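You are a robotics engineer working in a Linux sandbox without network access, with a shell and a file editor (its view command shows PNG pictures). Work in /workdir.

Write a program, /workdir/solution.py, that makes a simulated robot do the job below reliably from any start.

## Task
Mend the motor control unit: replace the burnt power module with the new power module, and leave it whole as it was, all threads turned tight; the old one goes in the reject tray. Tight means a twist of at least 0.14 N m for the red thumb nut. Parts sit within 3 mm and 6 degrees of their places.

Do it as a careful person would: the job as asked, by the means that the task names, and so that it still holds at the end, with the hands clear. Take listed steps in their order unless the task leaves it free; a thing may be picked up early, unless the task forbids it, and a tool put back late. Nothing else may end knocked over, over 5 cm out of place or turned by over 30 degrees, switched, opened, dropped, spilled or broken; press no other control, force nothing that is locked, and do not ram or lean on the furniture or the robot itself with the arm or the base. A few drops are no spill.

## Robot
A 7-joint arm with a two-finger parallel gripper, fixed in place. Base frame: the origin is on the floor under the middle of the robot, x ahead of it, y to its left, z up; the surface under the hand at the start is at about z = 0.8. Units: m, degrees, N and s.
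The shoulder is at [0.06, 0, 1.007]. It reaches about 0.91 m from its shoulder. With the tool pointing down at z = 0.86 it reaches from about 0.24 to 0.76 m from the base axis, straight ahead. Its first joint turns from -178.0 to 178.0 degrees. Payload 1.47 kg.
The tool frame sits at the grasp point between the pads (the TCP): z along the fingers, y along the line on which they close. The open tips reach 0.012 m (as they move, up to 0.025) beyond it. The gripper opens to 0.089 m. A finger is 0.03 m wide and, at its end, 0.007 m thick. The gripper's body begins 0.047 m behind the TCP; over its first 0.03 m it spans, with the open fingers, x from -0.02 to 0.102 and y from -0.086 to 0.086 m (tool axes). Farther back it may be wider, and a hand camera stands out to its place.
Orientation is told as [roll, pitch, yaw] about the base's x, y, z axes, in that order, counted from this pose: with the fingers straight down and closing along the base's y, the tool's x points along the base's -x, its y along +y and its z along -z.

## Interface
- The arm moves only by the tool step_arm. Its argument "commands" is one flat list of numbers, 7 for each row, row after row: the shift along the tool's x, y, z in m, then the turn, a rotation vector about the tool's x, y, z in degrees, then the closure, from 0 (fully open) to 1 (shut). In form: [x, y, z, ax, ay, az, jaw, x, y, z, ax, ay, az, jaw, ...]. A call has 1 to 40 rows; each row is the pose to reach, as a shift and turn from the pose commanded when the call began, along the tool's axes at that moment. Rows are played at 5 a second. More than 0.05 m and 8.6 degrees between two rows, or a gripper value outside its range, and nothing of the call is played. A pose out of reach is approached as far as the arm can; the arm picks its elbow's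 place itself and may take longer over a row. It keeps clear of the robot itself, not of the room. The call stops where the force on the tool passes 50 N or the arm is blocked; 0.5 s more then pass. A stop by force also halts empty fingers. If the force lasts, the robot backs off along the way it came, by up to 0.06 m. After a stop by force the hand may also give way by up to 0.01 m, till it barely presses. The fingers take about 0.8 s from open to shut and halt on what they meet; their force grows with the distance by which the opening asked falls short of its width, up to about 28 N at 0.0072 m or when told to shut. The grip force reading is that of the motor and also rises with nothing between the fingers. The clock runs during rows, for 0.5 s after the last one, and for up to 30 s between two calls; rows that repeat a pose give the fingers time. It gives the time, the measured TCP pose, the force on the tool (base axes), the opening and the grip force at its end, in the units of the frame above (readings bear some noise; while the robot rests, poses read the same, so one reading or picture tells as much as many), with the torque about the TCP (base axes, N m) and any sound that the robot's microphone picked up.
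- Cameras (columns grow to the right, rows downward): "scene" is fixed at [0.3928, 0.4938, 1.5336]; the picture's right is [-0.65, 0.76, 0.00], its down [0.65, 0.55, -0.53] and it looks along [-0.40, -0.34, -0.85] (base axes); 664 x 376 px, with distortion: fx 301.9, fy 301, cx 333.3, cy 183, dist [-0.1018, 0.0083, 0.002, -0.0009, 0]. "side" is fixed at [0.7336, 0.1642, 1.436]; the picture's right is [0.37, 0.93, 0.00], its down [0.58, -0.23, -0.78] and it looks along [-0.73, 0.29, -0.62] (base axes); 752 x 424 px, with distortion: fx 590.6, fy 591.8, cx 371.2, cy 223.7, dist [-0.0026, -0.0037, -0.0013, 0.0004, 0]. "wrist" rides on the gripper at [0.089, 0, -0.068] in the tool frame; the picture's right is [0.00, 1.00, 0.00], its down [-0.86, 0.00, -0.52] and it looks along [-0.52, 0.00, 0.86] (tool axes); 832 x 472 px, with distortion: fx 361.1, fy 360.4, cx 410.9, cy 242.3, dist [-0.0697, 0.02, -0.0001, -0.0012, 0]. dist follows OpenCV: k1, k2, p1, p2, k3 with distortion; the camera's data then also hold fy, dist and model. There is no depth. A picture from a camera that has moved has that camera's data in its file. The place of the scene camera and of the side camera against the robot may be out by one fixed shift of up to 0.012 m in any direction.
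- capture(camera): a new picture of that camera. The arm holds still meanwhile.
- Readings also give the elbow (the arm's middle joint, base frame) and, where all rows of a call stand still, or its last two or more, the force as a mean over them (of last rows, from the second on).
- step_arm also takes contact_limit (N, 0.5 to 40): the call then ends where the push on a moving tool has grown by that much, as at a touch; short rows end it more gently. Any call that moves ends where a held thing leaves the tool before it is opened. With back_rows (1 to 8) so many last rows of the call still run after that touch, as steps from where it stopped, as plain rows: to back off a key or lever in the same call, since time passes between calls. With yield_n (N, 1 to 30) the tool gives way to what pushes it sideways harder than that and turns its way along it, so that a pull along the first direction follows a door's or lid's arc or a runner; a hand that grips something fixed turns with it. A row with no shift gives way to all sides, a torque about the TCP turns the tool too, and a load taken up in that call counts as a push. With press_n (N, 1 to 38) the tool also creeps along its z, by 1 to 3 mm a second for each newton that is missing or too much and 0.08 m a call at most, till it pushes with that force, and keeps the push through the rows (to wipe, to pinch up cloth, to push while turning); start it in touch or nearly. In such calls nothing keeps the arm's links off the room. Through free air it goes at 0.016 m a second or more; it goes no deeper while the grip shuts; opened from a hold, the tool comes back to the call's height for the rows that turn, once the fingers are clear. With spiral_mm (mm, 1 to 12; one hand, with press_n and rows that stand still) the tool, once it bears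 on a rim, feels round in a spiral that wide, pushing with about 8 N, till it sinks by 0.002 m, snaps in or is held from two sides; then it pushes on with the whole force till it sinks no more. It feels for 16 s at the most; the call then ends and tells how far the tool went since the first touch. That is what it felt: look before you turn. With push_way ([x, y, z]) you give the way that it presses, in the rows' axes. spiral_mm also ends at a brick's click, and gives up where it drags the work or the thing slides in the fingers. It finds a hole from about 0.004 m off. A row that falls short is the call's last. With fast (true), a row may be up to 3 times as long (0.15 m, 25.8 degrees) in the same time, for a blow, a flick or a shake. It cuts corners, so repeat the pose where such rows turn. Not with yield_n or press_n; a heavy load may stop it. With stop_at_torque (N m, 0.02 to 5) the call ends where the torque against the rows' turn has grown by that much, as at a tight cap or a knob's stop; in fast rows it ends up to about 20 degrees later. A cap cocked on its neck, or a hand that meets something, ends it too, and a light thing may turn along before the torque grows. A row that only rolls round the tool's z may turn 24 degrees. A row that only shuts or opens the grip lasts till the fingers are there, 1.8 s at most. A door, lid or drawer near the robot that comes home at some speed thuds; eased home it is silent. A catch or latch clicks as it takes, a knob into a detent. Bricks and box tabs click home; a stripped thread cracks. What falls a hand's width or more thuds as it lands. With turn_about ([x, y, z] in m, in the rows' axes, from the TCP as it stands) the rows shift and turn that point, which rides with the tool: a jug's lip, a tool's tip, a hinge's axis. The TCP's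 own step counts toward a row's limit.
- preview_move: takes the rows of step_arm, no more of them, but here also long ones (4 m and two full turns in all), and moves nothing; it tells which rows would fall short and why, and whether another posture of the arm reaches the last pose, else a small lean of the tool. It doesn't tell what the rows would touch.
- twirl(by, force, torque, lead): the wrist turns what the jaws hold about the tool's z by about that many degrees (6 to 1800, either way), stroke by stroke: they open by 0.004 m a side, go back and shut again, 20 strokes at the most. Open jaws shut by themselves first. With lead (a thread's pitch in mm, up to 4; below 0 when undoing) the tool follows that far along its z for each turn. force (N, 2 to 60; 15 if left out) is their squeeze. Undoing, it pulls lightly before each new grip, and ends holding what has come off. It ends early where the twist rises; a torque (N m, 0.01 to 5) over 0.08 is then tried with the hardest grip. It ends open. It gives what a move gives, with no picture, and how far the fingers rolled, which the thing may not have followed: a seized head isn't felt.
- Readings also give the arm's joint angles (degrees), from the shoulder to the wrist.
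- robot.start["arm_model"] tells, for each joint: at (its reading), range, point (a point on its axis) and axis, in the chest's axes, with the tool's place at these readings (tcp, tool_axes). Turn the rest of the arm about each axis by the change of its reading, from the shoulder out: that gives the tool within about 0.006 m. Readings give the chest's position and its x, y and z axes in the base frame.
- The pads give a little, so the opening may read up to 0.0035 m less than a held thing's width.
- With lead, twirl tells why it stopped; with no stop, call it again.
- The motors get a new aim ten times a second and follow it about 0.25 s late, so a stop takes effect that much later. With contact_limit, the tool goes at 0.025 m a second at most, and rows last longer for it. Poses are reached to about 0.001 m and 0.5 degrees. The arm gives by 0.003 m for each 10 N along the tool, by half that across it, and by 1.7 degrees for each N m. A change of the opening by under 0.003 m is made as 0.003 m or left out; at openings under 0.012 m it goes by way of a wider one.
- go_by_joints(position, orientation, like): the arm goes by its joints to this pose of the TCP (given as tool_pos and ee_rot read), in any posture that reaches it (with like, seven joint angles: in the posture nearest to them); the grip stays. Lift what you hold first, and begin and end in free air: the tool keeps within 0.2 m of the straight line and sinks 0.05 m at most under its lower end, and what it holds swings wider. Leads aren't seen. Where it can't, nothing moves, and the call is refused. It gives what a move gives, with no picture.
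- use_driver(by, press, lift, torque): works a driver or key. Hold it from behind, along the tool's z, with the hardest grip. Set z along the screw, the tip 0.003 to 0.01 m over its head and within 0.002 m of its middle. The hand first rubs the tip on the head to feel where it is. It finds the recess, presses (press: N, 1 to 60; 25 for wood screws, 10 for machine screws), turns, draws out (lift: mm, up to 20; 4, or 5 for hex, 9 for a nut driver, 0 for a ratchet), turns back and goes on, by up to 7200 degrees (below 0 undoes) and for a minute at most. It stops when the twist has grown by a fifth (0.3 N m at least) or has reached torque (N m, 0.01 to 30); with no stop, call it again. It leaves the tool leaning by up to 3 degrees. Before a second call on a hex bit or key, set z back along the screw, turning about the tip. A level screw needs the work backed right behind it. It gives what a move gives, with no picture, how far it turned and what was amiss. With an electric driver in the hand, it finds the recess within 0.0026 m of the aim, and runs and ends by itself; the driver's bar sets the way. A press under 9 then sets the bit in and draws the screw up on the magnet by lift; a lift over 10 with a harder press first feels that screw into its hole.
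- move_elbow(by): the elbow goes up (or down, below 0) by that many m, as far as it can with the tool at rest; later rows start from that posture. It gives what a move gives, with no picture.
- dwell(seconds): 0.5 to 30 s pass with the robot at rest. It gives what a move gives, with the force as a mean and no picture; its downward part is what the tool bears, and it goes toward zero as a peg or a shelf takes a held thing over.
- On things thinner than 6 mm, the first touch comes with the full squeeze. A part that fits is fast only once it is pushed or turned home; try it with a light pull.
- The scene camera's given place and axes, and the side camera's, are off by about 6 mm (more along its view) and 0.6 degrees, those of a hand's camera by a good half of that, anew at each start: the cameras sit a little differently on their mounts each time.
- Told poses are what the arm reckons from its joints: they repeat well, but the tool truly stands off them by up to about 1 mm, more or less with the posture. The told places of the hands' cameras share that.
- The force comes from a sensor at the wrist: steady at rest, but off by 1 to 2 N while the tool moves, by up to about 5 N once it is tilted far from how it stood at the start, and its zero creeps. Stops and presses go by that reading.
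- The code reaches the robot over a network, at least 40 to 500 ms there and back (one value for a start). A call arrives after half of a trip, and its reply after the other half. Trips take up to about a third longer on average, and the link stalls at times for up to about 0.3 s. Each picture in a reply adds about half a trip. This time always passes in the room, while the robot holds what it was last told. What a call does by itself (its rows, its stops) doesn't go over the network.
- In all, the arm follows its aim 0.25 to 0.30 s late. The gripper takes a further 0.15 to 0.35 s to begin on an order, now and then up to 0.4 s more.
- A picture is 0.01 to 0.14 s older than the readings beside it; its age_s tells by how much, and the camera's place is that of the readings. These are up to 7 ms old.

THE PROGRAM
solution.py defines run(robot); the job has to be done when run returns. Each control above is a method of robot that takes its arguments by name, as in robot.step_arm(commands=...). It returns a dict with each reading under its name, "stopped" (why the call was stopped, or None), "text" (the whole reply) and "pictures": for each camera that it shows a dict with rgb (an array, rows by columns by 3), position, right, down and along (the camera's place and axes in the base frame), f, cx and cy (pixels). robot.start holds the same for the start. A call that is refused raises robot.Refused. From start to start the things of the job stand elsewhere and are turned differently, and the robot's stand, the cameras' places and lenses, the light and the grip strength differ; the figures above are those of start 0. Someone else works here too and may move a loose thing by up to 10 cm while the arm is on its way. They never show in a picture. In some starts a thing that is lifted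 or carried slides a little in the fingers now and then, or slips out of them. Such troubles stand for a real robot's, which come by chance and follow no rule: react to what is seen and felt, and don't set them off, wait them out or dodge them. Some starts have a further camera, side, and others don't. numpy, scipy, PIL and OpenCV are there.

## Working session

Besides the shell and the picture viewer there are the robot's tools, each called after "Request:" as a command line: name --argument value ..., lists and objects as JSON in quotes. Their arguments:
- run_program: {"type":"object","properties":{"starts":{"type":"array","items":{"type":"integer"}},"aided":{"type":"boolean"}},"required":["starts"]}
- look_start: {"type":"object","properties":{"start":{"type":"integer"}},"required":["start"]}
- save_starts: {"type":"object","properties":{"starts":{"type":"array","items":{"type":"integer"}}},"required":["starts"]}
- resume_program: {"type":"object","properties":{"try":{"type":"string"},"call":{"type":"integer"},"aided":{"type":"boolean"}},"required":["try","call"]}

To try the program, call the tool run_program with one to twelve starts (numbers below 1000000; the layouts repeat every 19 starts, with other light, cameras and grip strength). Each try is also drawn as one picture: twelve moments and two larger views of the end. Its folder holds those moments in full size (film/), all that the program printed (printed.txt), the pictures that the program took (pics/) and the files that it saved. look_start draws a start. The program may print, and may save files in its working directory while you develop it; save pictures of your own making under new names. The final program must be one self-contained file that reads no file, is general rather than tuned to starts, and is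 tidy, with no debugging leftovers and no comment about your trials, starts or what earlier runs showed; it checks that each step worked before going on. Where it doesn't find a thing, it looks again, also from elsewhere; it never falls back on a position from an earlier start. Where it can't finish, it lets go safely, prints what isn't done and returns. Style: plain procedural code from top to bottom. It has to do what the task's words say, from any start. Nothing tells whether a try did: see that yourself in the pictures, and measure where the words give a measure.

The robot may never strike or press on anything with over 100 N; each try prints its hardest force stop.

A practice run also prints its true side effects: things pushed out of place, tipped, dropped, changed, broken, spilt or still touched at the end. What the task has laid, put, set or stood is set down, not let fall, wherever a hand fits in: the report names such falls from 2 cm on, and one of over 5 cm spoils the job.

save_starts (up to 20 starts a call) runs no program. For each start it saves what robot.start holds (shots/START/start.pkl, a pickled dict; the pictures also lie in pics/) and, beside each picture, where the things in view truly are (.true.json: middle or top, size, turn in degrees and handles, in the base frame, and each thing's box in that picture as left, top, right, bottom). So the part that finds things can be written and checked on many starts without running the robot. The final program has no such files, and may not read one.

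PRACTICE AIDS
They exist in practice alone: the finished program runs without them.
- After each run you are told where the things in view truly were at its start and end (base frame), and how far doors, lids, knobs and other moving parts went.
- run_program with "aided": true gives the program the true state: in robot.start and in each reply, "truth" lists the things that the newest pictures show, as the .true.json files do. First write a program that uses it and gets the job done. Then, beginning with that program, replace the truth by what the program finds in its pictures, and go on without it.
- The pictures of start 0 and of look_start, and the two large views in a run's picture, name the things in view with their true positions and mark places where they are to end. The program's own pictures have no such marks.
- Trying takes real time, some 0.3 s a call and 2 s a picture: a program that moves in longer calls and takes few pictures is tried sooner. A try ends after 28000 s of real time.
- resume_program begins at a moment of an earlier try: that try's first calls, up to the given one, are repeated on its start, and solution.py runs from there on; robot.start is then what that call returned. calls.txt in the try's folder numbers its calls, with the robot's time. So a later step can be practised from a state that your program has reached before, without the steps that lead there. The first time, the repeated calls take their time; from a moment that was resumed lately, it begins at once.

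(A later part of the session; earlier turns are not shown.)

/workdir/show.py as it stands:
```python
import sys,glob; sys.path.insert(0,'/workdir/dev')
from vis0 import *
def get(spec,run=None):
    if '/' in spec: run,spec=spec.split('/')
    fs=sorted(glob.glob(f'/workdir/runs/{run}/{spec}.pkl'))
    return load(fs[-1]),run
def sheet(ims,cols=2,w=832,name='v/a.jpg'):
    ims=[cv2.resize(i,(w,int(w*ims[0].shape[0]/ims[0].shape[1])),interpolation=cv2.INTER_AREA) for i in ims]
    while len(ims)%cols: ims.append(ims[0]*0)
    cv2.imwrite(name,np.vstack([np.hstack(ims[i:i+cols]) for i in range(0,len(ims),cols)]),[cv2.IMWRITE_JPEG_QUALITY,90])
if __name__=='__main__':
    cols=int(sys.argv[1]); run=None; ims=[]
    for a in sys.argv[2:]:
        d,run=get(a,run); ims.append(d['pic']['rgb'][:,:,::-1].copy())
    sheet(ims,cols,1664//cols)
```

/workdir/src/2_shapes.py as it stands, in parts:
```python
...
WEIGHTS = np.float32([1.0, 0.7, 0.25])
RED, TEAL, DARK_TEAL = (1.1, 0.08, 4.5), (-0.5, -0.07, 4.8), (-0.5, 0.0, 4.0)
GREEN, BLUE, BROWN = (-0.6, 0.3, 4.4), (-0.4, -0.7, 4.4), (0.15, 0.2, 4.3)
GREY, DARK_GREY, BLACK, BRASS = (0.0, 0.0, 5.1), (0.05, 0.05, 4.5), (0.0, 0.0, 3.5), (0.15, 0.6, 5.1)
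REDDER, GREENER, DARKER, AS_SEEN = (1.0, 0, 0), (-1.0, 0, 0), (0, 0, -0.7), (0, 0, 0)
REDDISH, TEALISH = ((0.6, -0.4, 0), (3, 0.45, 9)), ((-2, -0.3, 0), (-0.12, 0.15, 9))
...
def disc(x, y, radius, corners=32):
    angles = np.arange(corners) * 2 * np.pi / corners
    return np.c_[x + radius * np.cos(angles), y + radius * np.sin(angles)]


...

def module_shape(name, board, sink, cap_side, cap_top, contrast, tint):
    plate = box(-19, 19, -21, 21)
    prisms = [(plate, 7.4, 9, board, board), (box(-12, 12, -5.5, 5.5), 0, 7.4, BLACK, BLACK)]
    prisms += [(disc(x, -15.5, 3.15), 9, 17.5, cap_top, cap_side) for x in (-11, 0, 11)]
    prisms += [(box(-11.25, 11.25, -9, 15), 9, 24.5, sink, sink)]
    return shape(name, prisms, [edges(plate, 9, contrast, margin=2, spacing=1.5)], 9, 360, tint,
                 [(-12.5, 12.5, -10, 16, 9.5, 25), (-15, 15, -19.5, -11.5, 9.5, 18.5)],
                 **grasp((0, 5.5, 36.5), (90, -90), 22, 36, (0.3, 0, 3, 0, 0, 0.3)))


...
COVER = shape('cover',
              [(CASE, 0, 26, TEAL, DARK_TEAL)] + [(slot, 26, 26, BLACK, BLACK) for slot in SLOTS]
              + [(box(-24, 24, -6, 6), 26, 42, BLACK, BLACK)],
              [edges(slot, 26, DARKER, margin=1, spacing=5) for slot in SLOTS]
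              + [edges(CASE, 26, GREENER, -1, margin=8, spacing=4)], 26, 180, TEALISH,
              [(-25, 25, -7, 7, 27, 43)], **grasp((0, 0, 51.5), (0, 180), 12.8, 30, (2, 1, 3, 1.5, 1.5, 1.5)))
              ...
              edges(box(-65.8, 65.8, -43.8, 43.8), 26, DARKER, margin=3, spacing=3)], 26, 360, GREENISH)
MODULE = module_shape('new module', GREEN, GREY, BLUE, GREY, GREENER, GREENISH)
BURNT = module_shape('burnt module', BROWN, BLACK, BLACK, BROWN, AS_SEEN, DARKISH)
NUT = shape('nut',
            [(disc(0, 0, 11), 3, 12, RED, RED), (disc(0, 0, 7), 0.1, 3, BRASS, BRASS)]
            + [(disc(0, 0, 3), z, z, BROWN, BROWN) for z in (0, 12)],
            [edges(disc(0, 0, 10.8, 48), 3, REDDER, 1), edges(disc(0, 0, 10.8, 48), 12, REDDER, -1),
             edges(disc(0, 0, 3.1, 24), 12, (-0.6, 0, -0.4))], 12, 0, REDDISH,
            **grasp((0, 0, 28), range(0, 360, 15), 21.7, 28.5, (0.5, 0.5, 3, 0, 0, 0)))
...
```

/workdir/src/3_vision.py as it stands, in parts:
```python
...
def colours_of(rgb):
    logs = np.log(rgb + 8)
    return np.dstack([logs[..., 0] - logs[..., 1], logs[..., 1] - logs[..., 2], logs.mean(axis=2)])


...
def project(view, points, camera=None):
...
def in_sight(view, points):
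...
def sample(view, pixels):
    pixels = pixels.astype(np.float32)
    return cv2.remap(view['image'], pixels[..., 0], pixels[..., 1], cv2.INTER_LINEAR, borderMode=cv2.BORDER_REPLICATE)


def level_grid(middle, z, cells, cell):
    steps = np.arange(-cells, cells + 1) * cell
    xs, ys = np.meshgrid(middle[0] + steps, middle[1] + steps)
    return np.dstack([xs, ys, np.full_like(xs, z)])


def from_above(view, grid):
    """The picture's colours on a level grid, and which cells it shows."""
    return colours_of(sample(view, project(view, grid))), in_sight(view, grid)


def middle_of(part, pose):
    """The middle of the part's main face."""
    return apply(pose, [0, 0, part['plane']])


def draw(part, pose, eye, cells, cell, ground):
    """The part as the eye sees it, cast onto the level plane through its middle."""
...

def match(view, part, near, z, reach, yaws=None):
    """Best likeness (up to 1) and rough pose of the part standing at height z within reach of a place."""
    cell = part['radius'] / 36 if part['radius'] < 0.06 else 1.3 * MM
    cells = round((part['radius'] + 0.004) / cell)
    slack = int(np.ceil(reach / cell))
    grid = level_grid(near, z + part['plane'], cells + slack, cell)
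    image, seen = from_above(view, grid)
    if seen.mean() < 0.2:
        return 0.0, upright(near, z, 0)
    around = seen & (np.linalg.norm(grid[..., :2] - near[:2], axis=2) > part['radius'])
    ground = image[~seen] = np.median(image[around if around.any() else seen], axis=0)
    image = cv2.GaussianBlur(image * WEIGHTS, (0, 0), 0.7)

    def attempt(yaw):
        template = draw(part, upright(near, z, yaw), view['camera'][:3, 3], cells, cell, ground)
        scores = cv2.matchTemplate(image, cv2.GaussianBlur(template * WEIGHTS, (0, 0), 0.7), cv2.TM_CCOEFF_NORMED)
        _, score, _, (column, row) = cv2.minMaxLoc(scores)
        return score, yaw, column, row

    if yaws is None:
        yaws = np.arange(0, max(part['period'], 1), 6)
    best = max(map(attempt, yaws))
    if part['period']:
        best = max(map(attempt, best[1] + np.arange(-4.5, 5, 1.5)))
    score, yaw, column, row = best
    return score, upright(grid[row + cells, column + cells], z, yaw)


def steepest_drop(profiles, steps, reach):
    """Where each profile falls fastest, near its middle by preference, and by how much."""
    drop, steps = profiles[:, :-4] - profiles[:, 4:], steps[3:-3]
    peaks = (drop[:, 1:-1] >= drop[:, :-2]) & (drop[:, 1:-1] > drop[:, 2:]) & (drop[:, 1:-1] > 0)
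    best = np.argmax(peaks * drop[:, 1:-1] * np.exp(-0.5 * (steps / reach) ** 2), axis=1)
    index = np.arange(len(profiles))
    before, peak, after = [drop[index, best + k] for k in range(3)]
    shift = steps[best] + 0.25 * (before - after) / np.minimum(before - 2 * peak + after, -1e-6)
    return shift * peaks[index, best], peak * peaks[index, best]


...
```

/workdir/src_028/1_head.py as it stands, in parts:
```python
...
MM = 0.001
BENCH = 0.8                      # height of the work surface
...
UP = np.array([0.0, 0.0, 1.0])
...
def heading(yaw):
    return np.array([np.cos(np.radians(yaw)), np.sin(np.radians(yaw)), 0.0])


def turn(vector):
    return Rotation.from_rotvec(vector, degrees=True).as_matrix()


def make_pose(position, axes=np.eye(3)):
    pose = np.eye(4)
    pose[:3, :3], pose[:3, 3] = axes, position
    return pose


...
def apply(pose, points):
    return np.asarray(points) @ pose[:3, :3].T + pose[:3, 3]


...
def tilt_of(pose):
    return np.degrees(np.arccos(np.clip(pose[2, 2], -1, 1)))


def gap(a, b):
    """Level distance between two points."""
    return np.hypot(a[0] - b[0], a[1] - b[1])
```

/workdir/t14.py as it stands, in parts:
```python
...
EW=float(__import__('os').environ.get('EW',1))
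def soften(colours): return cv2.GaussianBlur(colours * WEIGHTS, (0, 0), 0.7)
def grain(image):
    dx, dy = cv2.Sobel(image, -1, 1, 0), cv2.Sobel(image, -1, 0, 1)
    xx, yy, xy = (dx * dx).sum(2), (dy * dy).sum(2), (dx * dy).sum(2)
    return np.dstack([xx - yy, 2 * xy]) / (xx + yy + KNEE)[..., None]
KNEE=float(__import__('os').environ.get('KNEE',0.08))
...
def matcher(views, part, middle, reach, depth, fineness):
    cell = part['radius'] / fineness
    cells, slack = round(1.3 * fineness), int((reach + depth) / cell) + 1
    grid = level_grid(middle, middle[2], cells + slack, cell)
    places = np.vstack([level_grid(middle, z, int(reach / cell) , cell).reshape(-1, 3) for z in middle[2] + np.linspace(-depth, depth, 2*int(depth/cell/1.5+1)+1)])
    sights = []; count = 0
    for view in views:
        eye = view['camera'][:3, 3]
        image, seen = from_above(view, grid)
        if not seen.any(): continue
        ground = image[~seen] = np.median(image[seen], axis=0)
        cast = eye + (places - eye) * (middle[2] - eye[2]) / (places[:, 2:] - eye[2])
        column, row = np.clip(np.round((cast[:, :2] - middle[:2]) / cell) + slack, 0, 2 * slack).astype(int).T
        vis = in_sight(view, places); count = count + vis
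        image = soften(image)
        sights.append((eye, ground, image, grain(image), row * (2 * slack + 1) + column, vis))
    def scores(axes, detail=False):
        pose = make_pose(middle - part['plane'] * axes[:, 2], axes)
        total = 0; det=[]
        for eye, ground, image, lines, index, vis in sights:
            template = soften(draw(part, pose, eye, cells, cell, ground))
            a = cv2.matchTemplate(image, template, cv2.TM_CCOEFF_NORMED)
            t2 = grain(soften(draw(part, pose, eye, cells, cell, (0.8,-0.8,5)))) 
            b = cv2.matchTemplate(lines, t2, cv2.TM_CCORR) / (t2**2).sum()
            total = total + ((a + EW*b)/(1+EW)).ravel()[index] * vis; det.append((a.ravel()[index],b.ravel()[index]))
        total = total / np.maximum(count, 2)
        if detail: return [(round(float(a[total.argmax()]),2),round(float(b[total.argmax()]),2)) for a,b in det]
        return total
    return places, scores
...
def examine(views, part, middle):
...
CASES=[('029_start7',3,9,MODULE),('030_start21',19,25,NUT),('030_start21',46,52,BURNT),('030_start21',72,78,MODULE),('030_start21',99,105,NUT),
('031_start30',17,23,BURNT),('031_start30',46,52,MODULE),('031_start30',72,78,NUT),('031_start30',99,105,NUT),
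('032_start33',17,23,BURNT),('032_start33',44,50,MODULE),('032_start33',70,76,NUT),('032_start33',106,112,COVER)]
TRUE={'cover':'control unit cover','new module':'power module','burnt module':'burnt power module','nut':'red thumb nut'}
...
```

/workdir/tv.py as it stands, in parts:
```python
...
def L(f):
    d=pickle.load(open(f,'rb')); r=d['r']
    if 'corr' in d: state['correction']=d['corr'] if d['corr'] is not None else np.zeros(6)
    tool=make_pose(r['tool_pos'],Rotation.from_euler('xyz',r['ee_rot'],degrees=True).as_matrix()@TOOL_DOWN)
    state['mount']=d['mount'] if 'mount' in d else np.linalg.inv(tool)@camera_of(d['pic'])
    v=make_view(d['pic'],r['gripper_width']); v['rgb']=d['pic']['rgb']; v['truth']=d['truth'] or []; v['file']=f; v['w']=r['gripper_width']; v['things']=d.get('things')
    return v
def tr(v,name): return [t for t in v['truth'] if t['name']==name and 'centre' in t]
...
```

View /workdir/v/a.jpg

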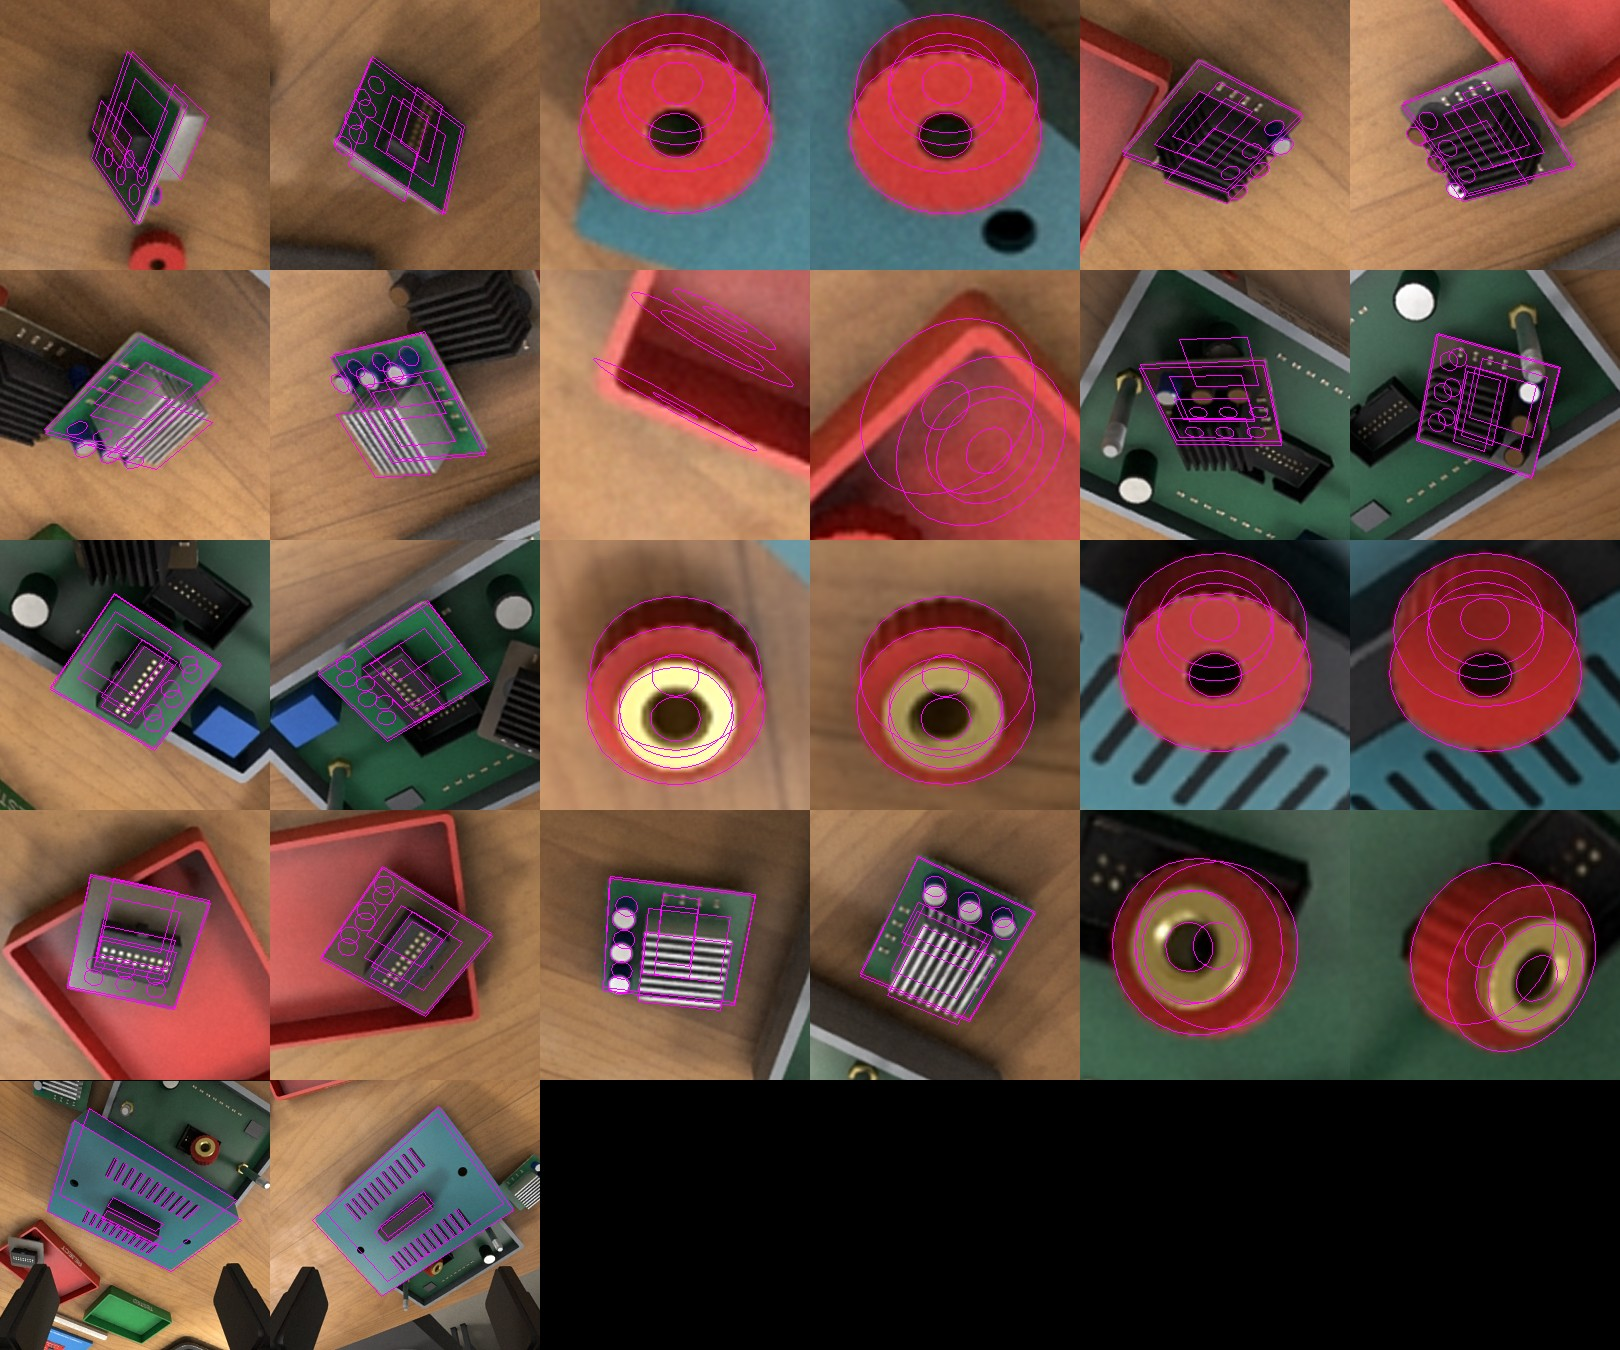

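```bash
cd /workdir && cat > t15.py <<'E'
from t14 import *
import t14
def col(v,pose,pts):
    q=project(v,apply(pose,np.array(pts)*MM))[None]
    return np.round(np.median(colours_of(sample(v,q))[0],axis=0),2)
for run,b,part in [('030_start21',52,BURNT),('032_start33',23,BURNT),('031_start30',23,BURNT),('030_start21',25,NUT),('030_start21',105,NUT)]:
    cv=[L(f'runs/{run}/p{b+2*k:03d}.pkl') for k in range(3)]
    t=min(sum((tr(v,TRUE[part['name']]) for v in cv),[]),key=lambda t:gap(t['centre'],cv[0]['tool'][:3,3]))
    att=t14.attitudes
    t14.attitudes=lambda p,s:[a for a in att(p,s) if abs(tilt_of(a)-t['tilt'])<25]
    s,pose,det=examine(cv,part,np.array(t['centre']))
    t14.attitudes=att
    print(run,part['name'],round(s,2),det,round(tilt_of(pose)),t['tilt'],np.round((apply(pose,[0,0,part['top']/2])-t['centre'])*1e3,1))
    for v in cv:
        if part is BURNT:
            z=9 if t['tilt']<90 else 7.4
            print('  board',col(v,pose,[[x,y,z] for x in(-17.5,17.5) for y in range(-18,19,3)]),'sink',col(v,pose,[[x,y,24.5 if z==9 else 0] for x in range(-10,11,1) for y in (-4,0,4)]),'caps',[col(v,pose,[[x,-15.5,17.5]]).tolist() for x in(-11,0,11)],'ground',col(v,pose,[[*(40*heading(a)[:2]),9] for a in range(0,360,10)]))
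        else:
            e=apply(np.linalg.inv(pose),v['camera'][:3,3]); d=e[:2]/np.linalg.norm(e[:2])
            print('  top',col(v,pose,[[*(7*heading(a)[:2]),12] for a in range(0,360,10)]),'side',col(v,pose,[[*(11*d),z] for z in (5,7,9)]),'hole',col(v,pose,[[0,0,12]]),'ground',col(v,pose,[[*(16*heading(a)[:2]),9] for a in range(0,360,10)]))
E
OMP_NUM_THREADS=1 python3 t15.py
```

```text
030_start21 burnt module 0.64 [(0.69, 0.66), (0.52, 0.66), (0.58, 0.72)] 22 20 [ 0.  -0.1  0.1]
  board [0.15 0.2  4.18] sink [0.07 0.01 3.54] caps [[0.23000000417232513, 0.25, 4.28000020980835], [0.25, 0.27000001072883606, 3.950000047683716], [0.029999999329447746, 0.019999999552965164, 5.170000076293945]] ground [0.3  0.33 4.83]
  board [0.07 0.05 4.5 ] sink [0.07 0.05 3.59] caps [[0.3100000023841858, 0.4099999964237213, 4.53000020980835], [0.25, 0.25999999046325684, 4.159999847412109], [0.019999999552965164, 0.009999999776482582, 5.230000019073486]] ground [0.31 0.32 4.83]
  board [0.13 0.13 4.41] sink [0.06 0.03 3.62] caps [[0.3100000023841858, 0.4000000059604645, 4.550000190734863], [0.33000001311302185, 0.41999998688697815, 4.480000019073486], [0.009999999776482582, 0.009999999776482582, 5.539999961853027]] ground [0.33 0.39 4.66]
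032_start33 burnt module 0.61 [(0.47, 0.75), (0.46, 0.74), (0.47, 0.78)] 178 180 [ 0.1  1.  -0.4]
  board [0.1  0.11 4.64] sink [-0.   -0.02  4.43] caps [[-0.009999999776482582, -0.019999999552965164, 4.420000076293945], [-0.019999999552965164, -0.019999999552965164, 4.429999828338623], [-0.0, -0.029999999329447746, 4.429999828338623]] ground [0.55 0.17 4.68]
  board [0.16 0.26 4.31] sink [0.02 0.02 4.25] caps [[0.14000000059604645, 0.20000000298023224, 4.420000076293945], [0.15000000596046448, 0.23999999463558197, 4.360000133514404], [0.1599999964237213, 0.28999999165534973, 4.329999923706055]] ground [0.52 0.22 4.8 ]
  board [0.2  0.35 4.22] sink [ 0.01 -0.01  4.12] caps [[0.1899999976158142, 0.38999998569488525, 4.260000228881836], [0.18000000715255737, 0.4000000059604645, 4.239999771118164], [0.20000000298023224, 0.3799999952316284, 4.239999771118164]] ground [0.58 0.3  4.64]
031_start30 burnt module 0.51 [(0.48, 0.55), (0.41, 0.61), (0.35, 0.63)] 24 23 [ 0.1 -1.   0.1]
  board [0.13 0.2  3.94] sink [0.05 0.01 3.48] caps [[0.3100000023841858, 0.4300000071525574, 4.28000020980835], [0.3100000023841858, 0.41999998688697815, 4.260000228881836], [0.029999999329447746, 0.05000000074505806, 5.03000020980835]] ground [-0.17  0.12  4.23]
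  board [0.08 0.08 4.11] sink [0.06 0.04 3.09] caps [[0.33000001311302185, 0.4399999976158142, 4.269999980926514], [0.3100000023841858, 0.4300000071525574, 4.25], [0.009999999776482582, 0.009999999776482582, 5.440000057220459]] ground [-0.05  0.19  4.48]
  board [0.07 0.1  3.94] sink [0.05 0.   3.3 ] caps [[0.3199999928474426, 0.4300000071525574, 4.190000057220459], [0.3100000023841858, 0.41999998688697815, 4.130000114440918], [0.019999999552965164, 0.05999999865889549, 5.099999904632568]] ground [-0.05  0.3   4.24]
030_start21 nut 0.97 [(0.9, 1.03), (0.96, 1.06), (0.87, 1.03)] 1 0 [ 0.1 -0.4 -0.1]
  top [1.17 0.06 4.59] side [1.29 0.17 3.84] hole [-0.04  0.54  3.46] ground [-0.38 -0.07  4.73]
  top [1.14 0.06 4.57] side [1.31 0.36 3.88] hole [-0.09  0.52  3.42] ground [-0.36 -0.07  4.59]
  top [1.36 0.12 4.41] side [1.25 0.03 4.1 ] hole [0.02 0.49 3.79] ground [0.18 0.22 4.58]
030_start21 nut 0.53 [(0.05, 0.77), (0.55, 0.77), (0.37, 0.63)] 3 0 [ 0.1 -0.3  0.5]
  top [1.06 0.08 4.81] side [1.57 0.11 3.73] hole [0.95 0.63 3.16] ground [0.88 0.05 4.49]
  top [1.17 0.07 4.69] side [1.46 0.19 3.44] hole [0.54 0.61 3.68] ground [0.88 0.04 4.73]
  top [1.36 0.14 4.49] side [1.53 0.14 3.84] hole [0.66 0.67 3.58] ground [1.1  0.1  4.39]
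```

```bash
cd /workdir && python3 - <<'E'
p='src/2_shapes.py'; s=open(p).read()
s=s.replace("""RED, TEAL, DARK_TEAL = (1.1, 0.08, 4.5), (-0.5, -0.07, 4.8), (-0.5, 0.0, 4.0)
GREEN, BLUE, BROWN = (-0.6, 0.3, 4.4), (-0.4, -0.7, 4.4), (0.15, 0.2, 4.3)
""","""RED, DARK_RED, TEAL, DARK_TEAL = (1.1, 0.08, 4.6), (1.3, 0.15, 3.9), (-0.5, -0.07, 4.8), (-0.5, 0.0, 4.0)
GREEN, BLUE, BROWN = (-0.6, 0.3, 4.4), (-0.4, -0.7, 4.4), (0.15, 0.2, 4.2)
""")
s=s.replace("def module_shape(name, board, sink, cap_side, cap_top, contrast, tint):","def module_shape(name, board, sink, cap_side, cap_tops, contrast, tint):")
s=s.replace("[(disc(x, -15.5, 3.15), 9, 17.5, cap_top, cap_side) for x in (-11, 0, 11)]","[(disc(x, -15.5, 3.15), 9, 17.5, top, cap_side) for x, top in zip((-11, 0, 11), cap_tops)]")
s=s.replace("GREEN, GREY, BLUE, GREY, GREENER","GREEN, GREY, BLUE, [GREY] * 3, GREENER").replace("BROWN, BLACK, BLACK, BROWN, AS_SEEN","BROWN, BLACK, BLACK, [BROWN, BROWN, GREY], AS_SEEN")
s=s.replace("(disc(0, 0, 11), 3, 12, RED, RED)","(disc(0, 0, 11), 3, 12, RED, DARK_RED)")
s=s.replace("REDDER, GREENER,","ODD = (0.8, -0.8, 5.0)\nREDDER, GREENER,")
open(p,'w').write(s)
E
cat > src/3b_any.py <<'E'


def grain(image):
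    """Which way the edges of an image run, whatever their colour and nearly whatever their strength."""
    dx, dy = cv2.Sobel(image, -1, 1, 0), cv2.Sobel(image, -1, 0, 1)
    xx, yy, xy = (dx * dx).sum(axis=2), (dy * dy).sum(axis=2), (dx * dy).sum(axis=2)
    return np.dstack([xx - yy, 2 * xy]) / (xx + yy + 0.08)[..., None]


def attitudes(part, step):
    """Axes for all the ways in which the part may lie, about a step apart."""
    if part is COVER:
        step *= 0.6
    return [turn(tilt * heading(side)) @ turn(yaw * UP)
            for tilt in np.arange(0, 45 if part is COVER else 181, step)
            for side in np.linspace(0, 360, int(360 * heading(tilt)[1] / step) + 1, endpoint=False)
            for yaw in np.arange(0, max(part['period'], 1), step)]


def matcher(views, part, middle, reach, depth, fineness):
    """Places round a middle, and a function of the part's axes: its likeness at each of them, in all views at once."""
    cell = part['radius'] / fineness
    cells, slack = round(1.3 * fineness), int((reach + depth) / cell) + 1
    grid = level_grid(middle, middle[2], cells + slack, cell)
    heights = middle[2] + np.linspace(-depth, depth, 2 * int(depth / cell / 1.5) + 3)
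    places = np.vstack([level_grid(middle, z, int(reach / cell), cell).reshape(-1, 3) for z in heights])
    sights, witnesses = [], np.maximum(sum(in_sight(view, places) for view in views), 2)
    for view in views:
        eye = view['camera'][:3, 3]
        image, seen = from_above(view, grid)
        ground = image[~seen] = np.median(image[seen | ~seen.any()], axis=0)
        cast = eye + (places - eye) * (middle[2] - eye[2]) / (places[:, 2:] - eye[2])
        columns, rows = np.clip(np.round((cast[:, :2] - middle[:2]) / cell) + slack, 0, 2 * slack).astype(int).T
        sights.append((eye, ground, soften(image), grain(soften(image)), rows * (2 * slack + 1) + columns,
                       in_sight(view, places) / witnesses / 2))

    def likeness(axes):
        pose, total = make_pose(middle - part['plane'] * axes[:, 2], axes), 0
        for eye, ground, image, lines, index, weight in sights:
            template, alone = [soften(draw(part, pose, eye, cells, cell, colour)) for colour in (ground, ODD)]
            outline = grain(alone)
            scores = cv2.matchTemplate(image, template, cv2.TM_CCOEFF_NORMED)
            scores += cv2.matchTemplate(lines, outline / np.sum(outline ** 2), cv2.TM_CCORR)
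            total += scores.ravel()[index] * weight
        return total

    return places, likeness


def match_any_way(views, part, middle):
    """Best likeness (up to 1) and pose of the part lying any way up close to a place."""
    def attempt(axes):
        scores = likeness(axes)
        return scores.max(), places[scores.argmax()], axes

    def improve(axes, steps):
        best = attempt(axes)
        for step in steps:
            for way in np.vstack([np.eye(3), -np.eye(3)]):
                best = max(best, attempt(best[2] @ turn(step * way)), key=lambda result: result[0])
        return best

    tries = attitudes(part, 22.5)
    for reach, fineness, steps, keep in ((0.02, 12, (), 30), (0.02, 14, (11, 6), 5), (0.008, 26, (5, 5, 2.5), 1)):
        places, likeness = matcher(views, part, middle, reach * (2 if part is COVER else 1), reach, fineness)
        results = sorted((improve(axes, steps) for axes in tries), key=lambda result: -result[0])
        tries = [axes for _, _, axes in results[:keep]]
        score, place, axes = results[0]
        middle = place if steps else middle
    return score, make_pose(place - part['plane'] * axes[:, 2], axes)
E
python3 - <<'E'
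p='/workdir/src/3_vision.py'; s=open(p).read()
s=s.replace("def match(view,","def soften(colours):\n    return cv2.GaussianBlur(colours * WEIGHTS, (0, 0), 0.7)\n\n\ndef match(view,")
s=s.replace("    image = cv2.GaussianBlur(image * WEIGHTS, (0, 0), 0.7)\n","    image = soften(image)\n")
s=s.replace("cv2.matchTemplate(image, cv2.GaussianBlur(template * WEIGHTS, (0, 0), 0.7), cv2.TM_CCOEFF_NORMED)","cv2.matchTemplate(image, soften(template), cv2.TM_CCOEFF_NORMED)")
a=s.index('def steepest_drop')
s=s[:a].rstrip('\n')+'\n'+open('/workdir/src/3b_any.py').read()+'\n\n'+s[a:]
open(p,'w').write(s)
E
rm src/3b_any.py
cat > t16.py <<'E'
from tv import *
from t14 import CASES,TRUE,wire
def likely(views, part, middle, reach, count):
    places, likeness = matcher(views, part, np.r_[middle[:2], BENCH + part['plane'] + 0.018], reach, 0.024, 9)
    best = np.zeros(len(places))
    for axes in attitudes(part, 30): best = np.maximum(best, likeness(axes))
    out = []
    for _ in range(count):
        k = best.argmax(); out.append((best[k], places[k])); best[np.linalg.norm(places[:, :2] - places[k, :2], axis=1) < 0.03] = -1
    return out
if __name__=='__main__':
    ims=[]
    for run,a,b,part in CASES[int(sys.argv[1])::2]:
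        hv=[L(f'runs/{run}/p{a+2*k:03d}.pkl') for k in range(3)]; cv=[L(f'runs/{run}/p{b+2*k:03d}.pkl') for k in range(3)]
        t=min(sum((tr(v,TRUE[part['name']]) for v in cv),[]),key=lambda t:gap(t['centre'],cv[0]['tool'][:3,3]))
        th=hv[0]['things']
        t0=time.time(); W=likely(hv,part,hv[0]['tool'][:3,3],0.17,3)+sum((likely(hv,part,th[n]['pose'][:3,3],0.05,1) for n in('unit','tray')),[]); t1=time.time()
        k=int(np.argmin([gap(p,t['centre']) for _,p in W])); start=W[k][1] if gap(W[k][1],t['centre'])<0.025 else np.array(t['centre'])
        s,pose=match_any_way(cv,part,start)
        print(run,part['name'],'wide',[(round(float(s_),2),int(gap(p,t['centre'])*1e3)) for s_,p in W],'| close %.2f'%s,'err',np.round((apply(pose,[0,0,part['top']/2])-t['centre'])*1e3,1),'tilt %.0f/%d'%(tilt_of(pose),t['tilt']),'%.0fs %.0fs'%(t1-t0,time.time()-t1),flush=True)
E
export OMP_NUM_THREADS=1; python3 t16.py 0 > /tmp/a0 & python3 t16.py 1 > /tmp/a1; wait; cat /tmp/a0 /tmp/a1
```

```text
029_start7 new module wide [(0.66, 3), (0.38, 161), (0.37, 107), (0.37, 186), (0.44, 148)] | close 0.80 err [-0.8 -0.4  0.2] tilt 116/118 20s 15s
030_start21 burnt module wide [(0.57, 184), (0.52, 1), (0.45, 86), (0.42, 80), (0.28, 17)] | close 0.63 err [-0.5  0.  -1.1] tilt 21/20 20s 16s
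030_start21 nut wide [(0.63, 243), (0.61, 59), (0.55, 187), (0.52, 188), (0.63, 59)] | close 0.60 err [ 0.4 -0.4  0.5] tilt 0/0 20s 10s
031_start30 new module wide [(0.51, 1), (0.45, 36), (0.41, 63), (0.51, 0), (0.24, 206)] | close 0.65 err [-0.3 -0.6 -0.6] tilt 172/173 21s 15s
031_start30 nut wide [(0.88, 0), (0.65, 96), (0.5, 166), (0.62, 178), (0.42, 290)] | close 0.94 err [ 0.8 -0.7  0. ] tilt 0/0 20s 10s
032_start33 new module wide [(0.58, 2), (0.5, 167), (0.42, 160), (0.42, 151), (0.53, 190)] | close 0.82 err [0.8 0.7 0.5] tilt 1/0 20s 16s
032_start33 cover wide [(0.59, 9), (0.56, 45), (0.48, 61), (0.59, 25), (0.17, 203)] | close 0.73 err [2.2 0.2 3.5] tilt 17/16 7s 12s
030_start21 nut wide [(0.92, 0), (0.63, 155), (0.58, 81), (0.64, 156), (0.72, 201)] | close 0.94 err [ 0.2 -0.5  0. ] tilt 1/0 20s 9s
030_start21 new module wide [(0.6, 3), (0.45, 149), (0.44, 106), (0.42, 75), (0.24, 135)] | close 0.74 err [ 0.3 -0.4  1.1] tilt 35/32 20s 15s
031_start30 burnt module wide [(0.67, 136), (0.44, 88), (0.39, 104), (0.41, 79), (0.19, 246)] | close 0.28 err [ 24.6 -15.5 -16.4] tilt 23/23 20s 16s
031_start30 nut wide [(0.69, 0), (0.61, 85), (0.54, 111), (0.64, 280), (0.35, 443)] | close 0.90 err [ 0.5 -0.5  0.1] tilt 179/180 20s 9s
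032_start33 burnt module wide [(0.5, 1), (0.47, 169), (0.43, 222), (0.44, 205), (0.51, 3)] | close 0.60 err [0.8 0.7 0. ] tilt 179/180 20s 15s
032_start33 nut wide [(0.85, 158), (0.82, 2), (0.58, 172), (0.83, 2), (0.59, 236)] | close 0.89 err [0.3 0.7 0.7] tilt 147/142 20s 10s
```

```bash
cd /workdir && python3 -c "import cv2;print(cv2.__version__)" && python3 - <<'E'
p='/workdir/src/3_vision.py'; s=open(p).read()
s=s.replace("""            outline = grain(alone)
            scores = cv2.matchTemplate(image, template, cv2.TM_CCOEFF_NORMED)
""","""            outline = grain(alone)
            mask = cv2.dilate(np.float32(np.abs(alone - ODD * WEIGHTS).sum(axis=2) > 0.4), ring)
            scores = np.nan_to_num(cv2.matchTemplate(image, template, cv2.TM_CCOEFF_NORMED, mask=mask), posinf=0, neginf=0).clip(-1, 1)
""")
s=s.replace("    sights, witnesses = [], np.maximum","    ring = cv2.getStructuringElement(cv2.MORPH_ELLIPSE, (2 * round(fineness / 8) + 1,) * 2)\n    sights, witnesses = [], np.maximum")
open(p,'w').write(s)
E
export OMP_NUM_THREADS=1; python3 t16.py 0 > /tmp/a0 & python3 t16.py 1 > /tmp/a1; wait; cat /tmp/a0 /tmp/a1
```

```text
4.12.0
029_start7 new module wide [(0.66, 3), (0.39, 172), (0.38, 107), (0.38, 198), (0.4, 145)] | close 0.79 err [-0.8 -0.4  0.2] tilt 116/118 48s 38s
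030_start21 burnt module wide [(0.66, 1), (0.48, 86), (0.46, 184), (0.42, 80), (0.3, 15)] | close 0.68 err [-0.6 -0.  -1.2] tilt 23/20 51s 38s
030_start21 nut wide [(0.56, 60), (0.53, 1), (0.51, 196), (0.48, 195), (0.55, 59)] | close 0.64 err [ 0.5 -0.3  0.6] tilt 1/0 32s 25s
031_start30 new module wide [(0.52, 1), (0.43, 43), (0.42, 128), (0.53, 0), (0.32, 168)] | close 0.71 err [-0.1 -0.5 -0.6] tilt 172/173 52s 39s
031_start30 nut wide [(0.84, 0), (0.64, 96), (0.47, 234), (0.56, 197), (0.36, 408)] | close 0.91 err [ 0.8 -0.7  0. ] tilt 0/0 31s 23s
032_start33 new module wide [(0.54, 0), (0.52, 167), (0.44, 160), (0.42, 151), (0.53, 179)] | close 0.82 err [0.8 0.8 0.5] tilt 0/0 50s 40s
032_start33 cover wide [(0.55, 4), (0.41, 30), (0.4, 47), (0.48, 23), (0.21, 108)] | close 0.71 err [ 2.1  0.3 -0.5] tilt 17/16 12s 24s
030_start21 nut wide [(0.89, 0), (0.54, 81), (0.54, 163), (0.5, 162), (0.65, 205)] | close 0.92 err [ 0.2 -0.5  0. ] tilt 1/0 29s 22s
030_start21 new module wide [(0.59, 3), (0.48, 133), (0.43, 64), (0.42, 75), (0.34, 138)] | close 0.75 err [ 0.2 -0.5  0.6] tilt 36/32 51s 38s
031_start30 burnt module wide [(0.6, 136), (0.48, 88), (0.39, 42), (0.43, 79), (0.2, 184)] | close 0.31 err [ 25.8 -11.6 -17.4] tilt 52/23 52s 40s
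031_start30 nut wide [(0.67, 0), (0.58, 86), (0.47, 113), (0.51, 277), (0.34, 435)] | close 0.89 err [ 0.5 -0.5  0.1] tilt 179/180 32s 24s
032_start33 burnt module wide [(0.53, 3), (0.43, 230), (0.39, 203), (0.43, 205), (0.54, 3)] | close 0.62 err [1.1 0.8 0.6] tilt 177/180 52s 37s
032_start33 nut wide [(0.79, 2), (0.77, 158), (0.58, 183), (0.81, 2), (0.53, 241)] | close 0.87 err [0.2 0.7 0.7] tilt 147/142 30s 23s
```

```bash
cd /workdir && cat > t17.py <<'E'
from t14 import CASES,TRUE,wire
import t14
from tv import *
run,b,part='031_start30',23,BURNT
cv=[L(f'runs/{run}/p{b+2*k:03d}.pkl') for k in range(3)]
t=min(sum((tr(v,TRUE[part['name']]) for v in cv),[]),key=lambda t:gap(t['centre'],cv[0]['tool'][:3,3]))
print(t)
att=t14.attitudes
t14.attitudes=lambda p,s:[a for a in att(p,s) if abs(tilt_of(a)-t['tilt'])<25]
s,pose,det=t14.examine(cv,part,np.array(t['centre'])); print(s,det)
ims=[]
for f in (9,12,14,26):
    pl,lk=matcher(cv,part,middle_of(part,pose),0.02,0.02,f); sc=lk(pose[:3,:3]); print(f,sc.max(),np.round((pl[sc.argmax()]-middle_of(part,pose))*1e3,1))
    cell=part['radius']/f; cells=round(1.3*f)
    for v in cv[:1]:
        im,seen=from_above(v,level_grid(middle_of(part,pose),middle_of(part,pose)[2],cells,cell))
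        g=np.median(im,axis=(0,1))
        te=draw(part,pose,v['camera'][:3,3],cells,cell,(-0.3,0.2,4.3))
        for x in (soften(im),soften(te)):
            ims.append(cv2.resize(np.clip((x-[0,0,1.05])*200+128,0,255).astype('uint8'),(270,270),interpolation=cv2.INTER_NEAREST))
        for x in (soften(im),soften(draw(part,pose,v['camera'][:3,3],cells,cell,ODD))):
            gr=grain(x); ims.append(cv2.resize((np.dstack([gr[...,0],gr[...,1],0*gr[...,0]])*127+128).astype('uint8'),(270,270),interpolation=cv2.INTER_NEAREST))
sheet(ims,8,200)
E
python3 t17.py
```

```text
{'name': 'burnt power module', 'centre': [0.281, 0.544, 0.832], 'size': [0.038, 0.042, 0.025], 'yaw': 56.0, 'tilt': 23, 'foot_top_z': [0.81, 0.855]}
0.5566413402557373 [(0.52, 0.61), (0.47, 0.66), (0.44, 0.65)]
9 0.2405000776052475 [0. 0. 0.]
12 0.24892229338486987 [0. 0. 0.]
14 0.2728092521429062 [0. 0. 0.]
26 0.3418766657511393 [0. 0. 0.]
```

View /workdir/v/a.jpg

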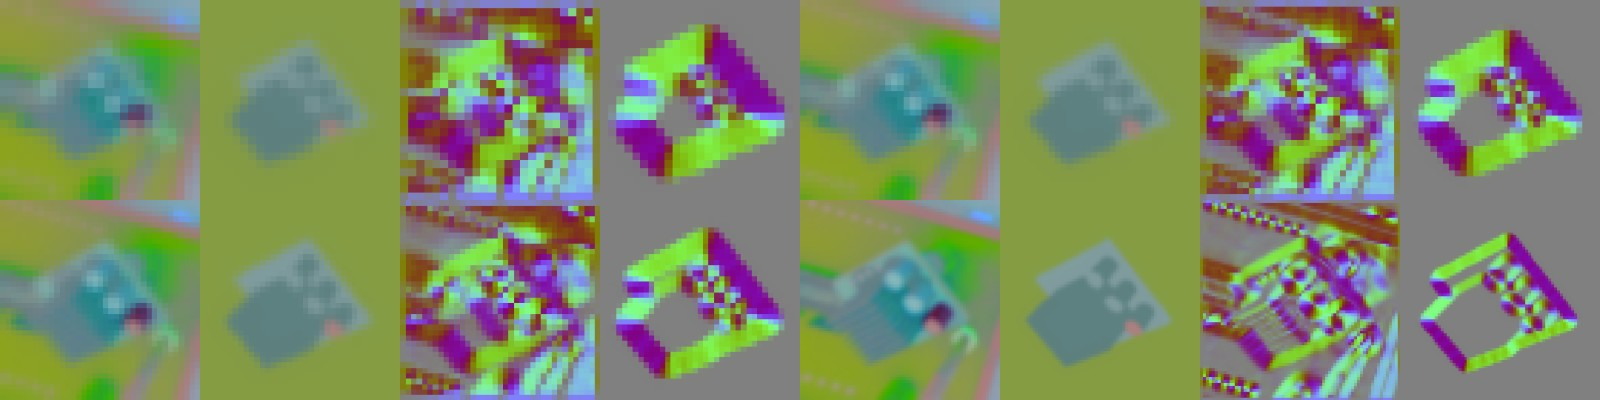

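```bash
cd /workdir && python3 - <<'E'
p='/workdir/src/3_vision.py'; s=open(p).read()
s=s.replace("""        ground = image[~seen] = np.median(image[seen | ~seen.any()], axis=0)
""","""        ground = image[~seen] = np.median(image[seen & around if (seen & around).any() else around], axis=0)
""")
s=s.replace("    ring = cv2.getS","    out = np.linalg.norm(grid - middle, axis=2)\n    around = (out > part['radius']) & (out < max(reach, 1.4 * part['radius']))\n    ring = cv2.getS")
open(p,'w').write(s)
E
export OMP_NUM_THREADS=1; python3 t16.py 0 > /tmp/a0 & python3 t16.py 1 > /tmp/a1; wait; cat /tmp/a0 /tmp/a1
```

```text
029_start7 new module wide [(0.67, 3), (0.4, 107), (0.37, 173), (0.46, 143), (0.49, 139)] | close 0.79 err [-0.8 -0.4  0.2] tilt 116/118 51s 37s
030_start21 burnt module wide [(0.66, 1), (0.47, 86), (0.46, 184), (0.5, 109), (0.31, 91)] | close 0.68 err [-0.6 -0.  -1.2] tilt 23/20 50s 38s
030_start21 nut wide [(0.56, 60), (0.53, 1), (0.51, 196), (0.49, 195), (0.53, 1)] | close 0.63 err [ 0.4 -0.4  0.6] tilt 1/0 31s 23s
031_start30 new module wide [(0.52, 1), (0.43, 43), (0.42, 128), (0.53, 0), (0.32, 206)] | close 0.71 err [-0.2 -0.5 -0.6] tilt 171/173 50s 38s
031_start30 nut wide [(0.84, 0), (0.64, 96), (0.47, 234), (0.54, 194), (0.43, 295)] | close 0.90 err [ 0.8 -0.7  0. ] tilt 0/0 31s 23s
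032_start33 new module wide [(0.58, 0), (0.54, 167), (0.44, 160), (0.43, 114), (0.6, 179)] | close 0.82 err [0.8 0.8 0.5] tilt 0/0 51s 39s
032_start33 cover wide [(0.58, 4), (0.43, 30), (0.41, 47), (0.46, 23), (0.21, 108)] | close 0.71 err [ 2.1  0.3 -0.5] tilt 17/16 13s 22s
030_start21 nut wide [(0.89, 0), (0.54, 81), (0.54, 163), (0.54, 156), (0.63, 211)] | close 0.93 err [ 0.2 -0.4  0. ] tilt 1/0 31s 23s
030_start21 new module wide [(0.59, 3), (0.48, 133), (0.43, 64), (0.54, 99), (0.36, 138)] | close 0.75 err [ 0.2 -0.5  0.6] tilt 36/32 50s 37s
031_start30 burnt module wide [(0.6, 136), (0.49, 88), (0.39, 42), (0.61, 3), (0.29, 218)] | close 0.65 err [ 0.3 -0.4 -0.3] tilt 23/23 49s 38s
031_start30 nut wide [(0.67, 0), (0.57, 86), (0.47, 113), (0.52, 278), (0.34, 436)] | close 0.90 err [ 0.5 -0.5  0.1] tilt 179/180 30s 23s
032_start33 burnt module wide [(0.53, 3), (0.42, 230), (0.39, 203), (0.49, 220), (0.7, 3)] | close 0.77 err [1.1 0.8 0.6] tilt 177/180 51s 37s
032_start33 nut wide [(0.79, 2), (0.76, 158), (0.58, 183), (0.84, 3), (0.55, 249)] | close 0.87 err [0.3 0.7 0.7] tilt 147/142 31s 23s
```

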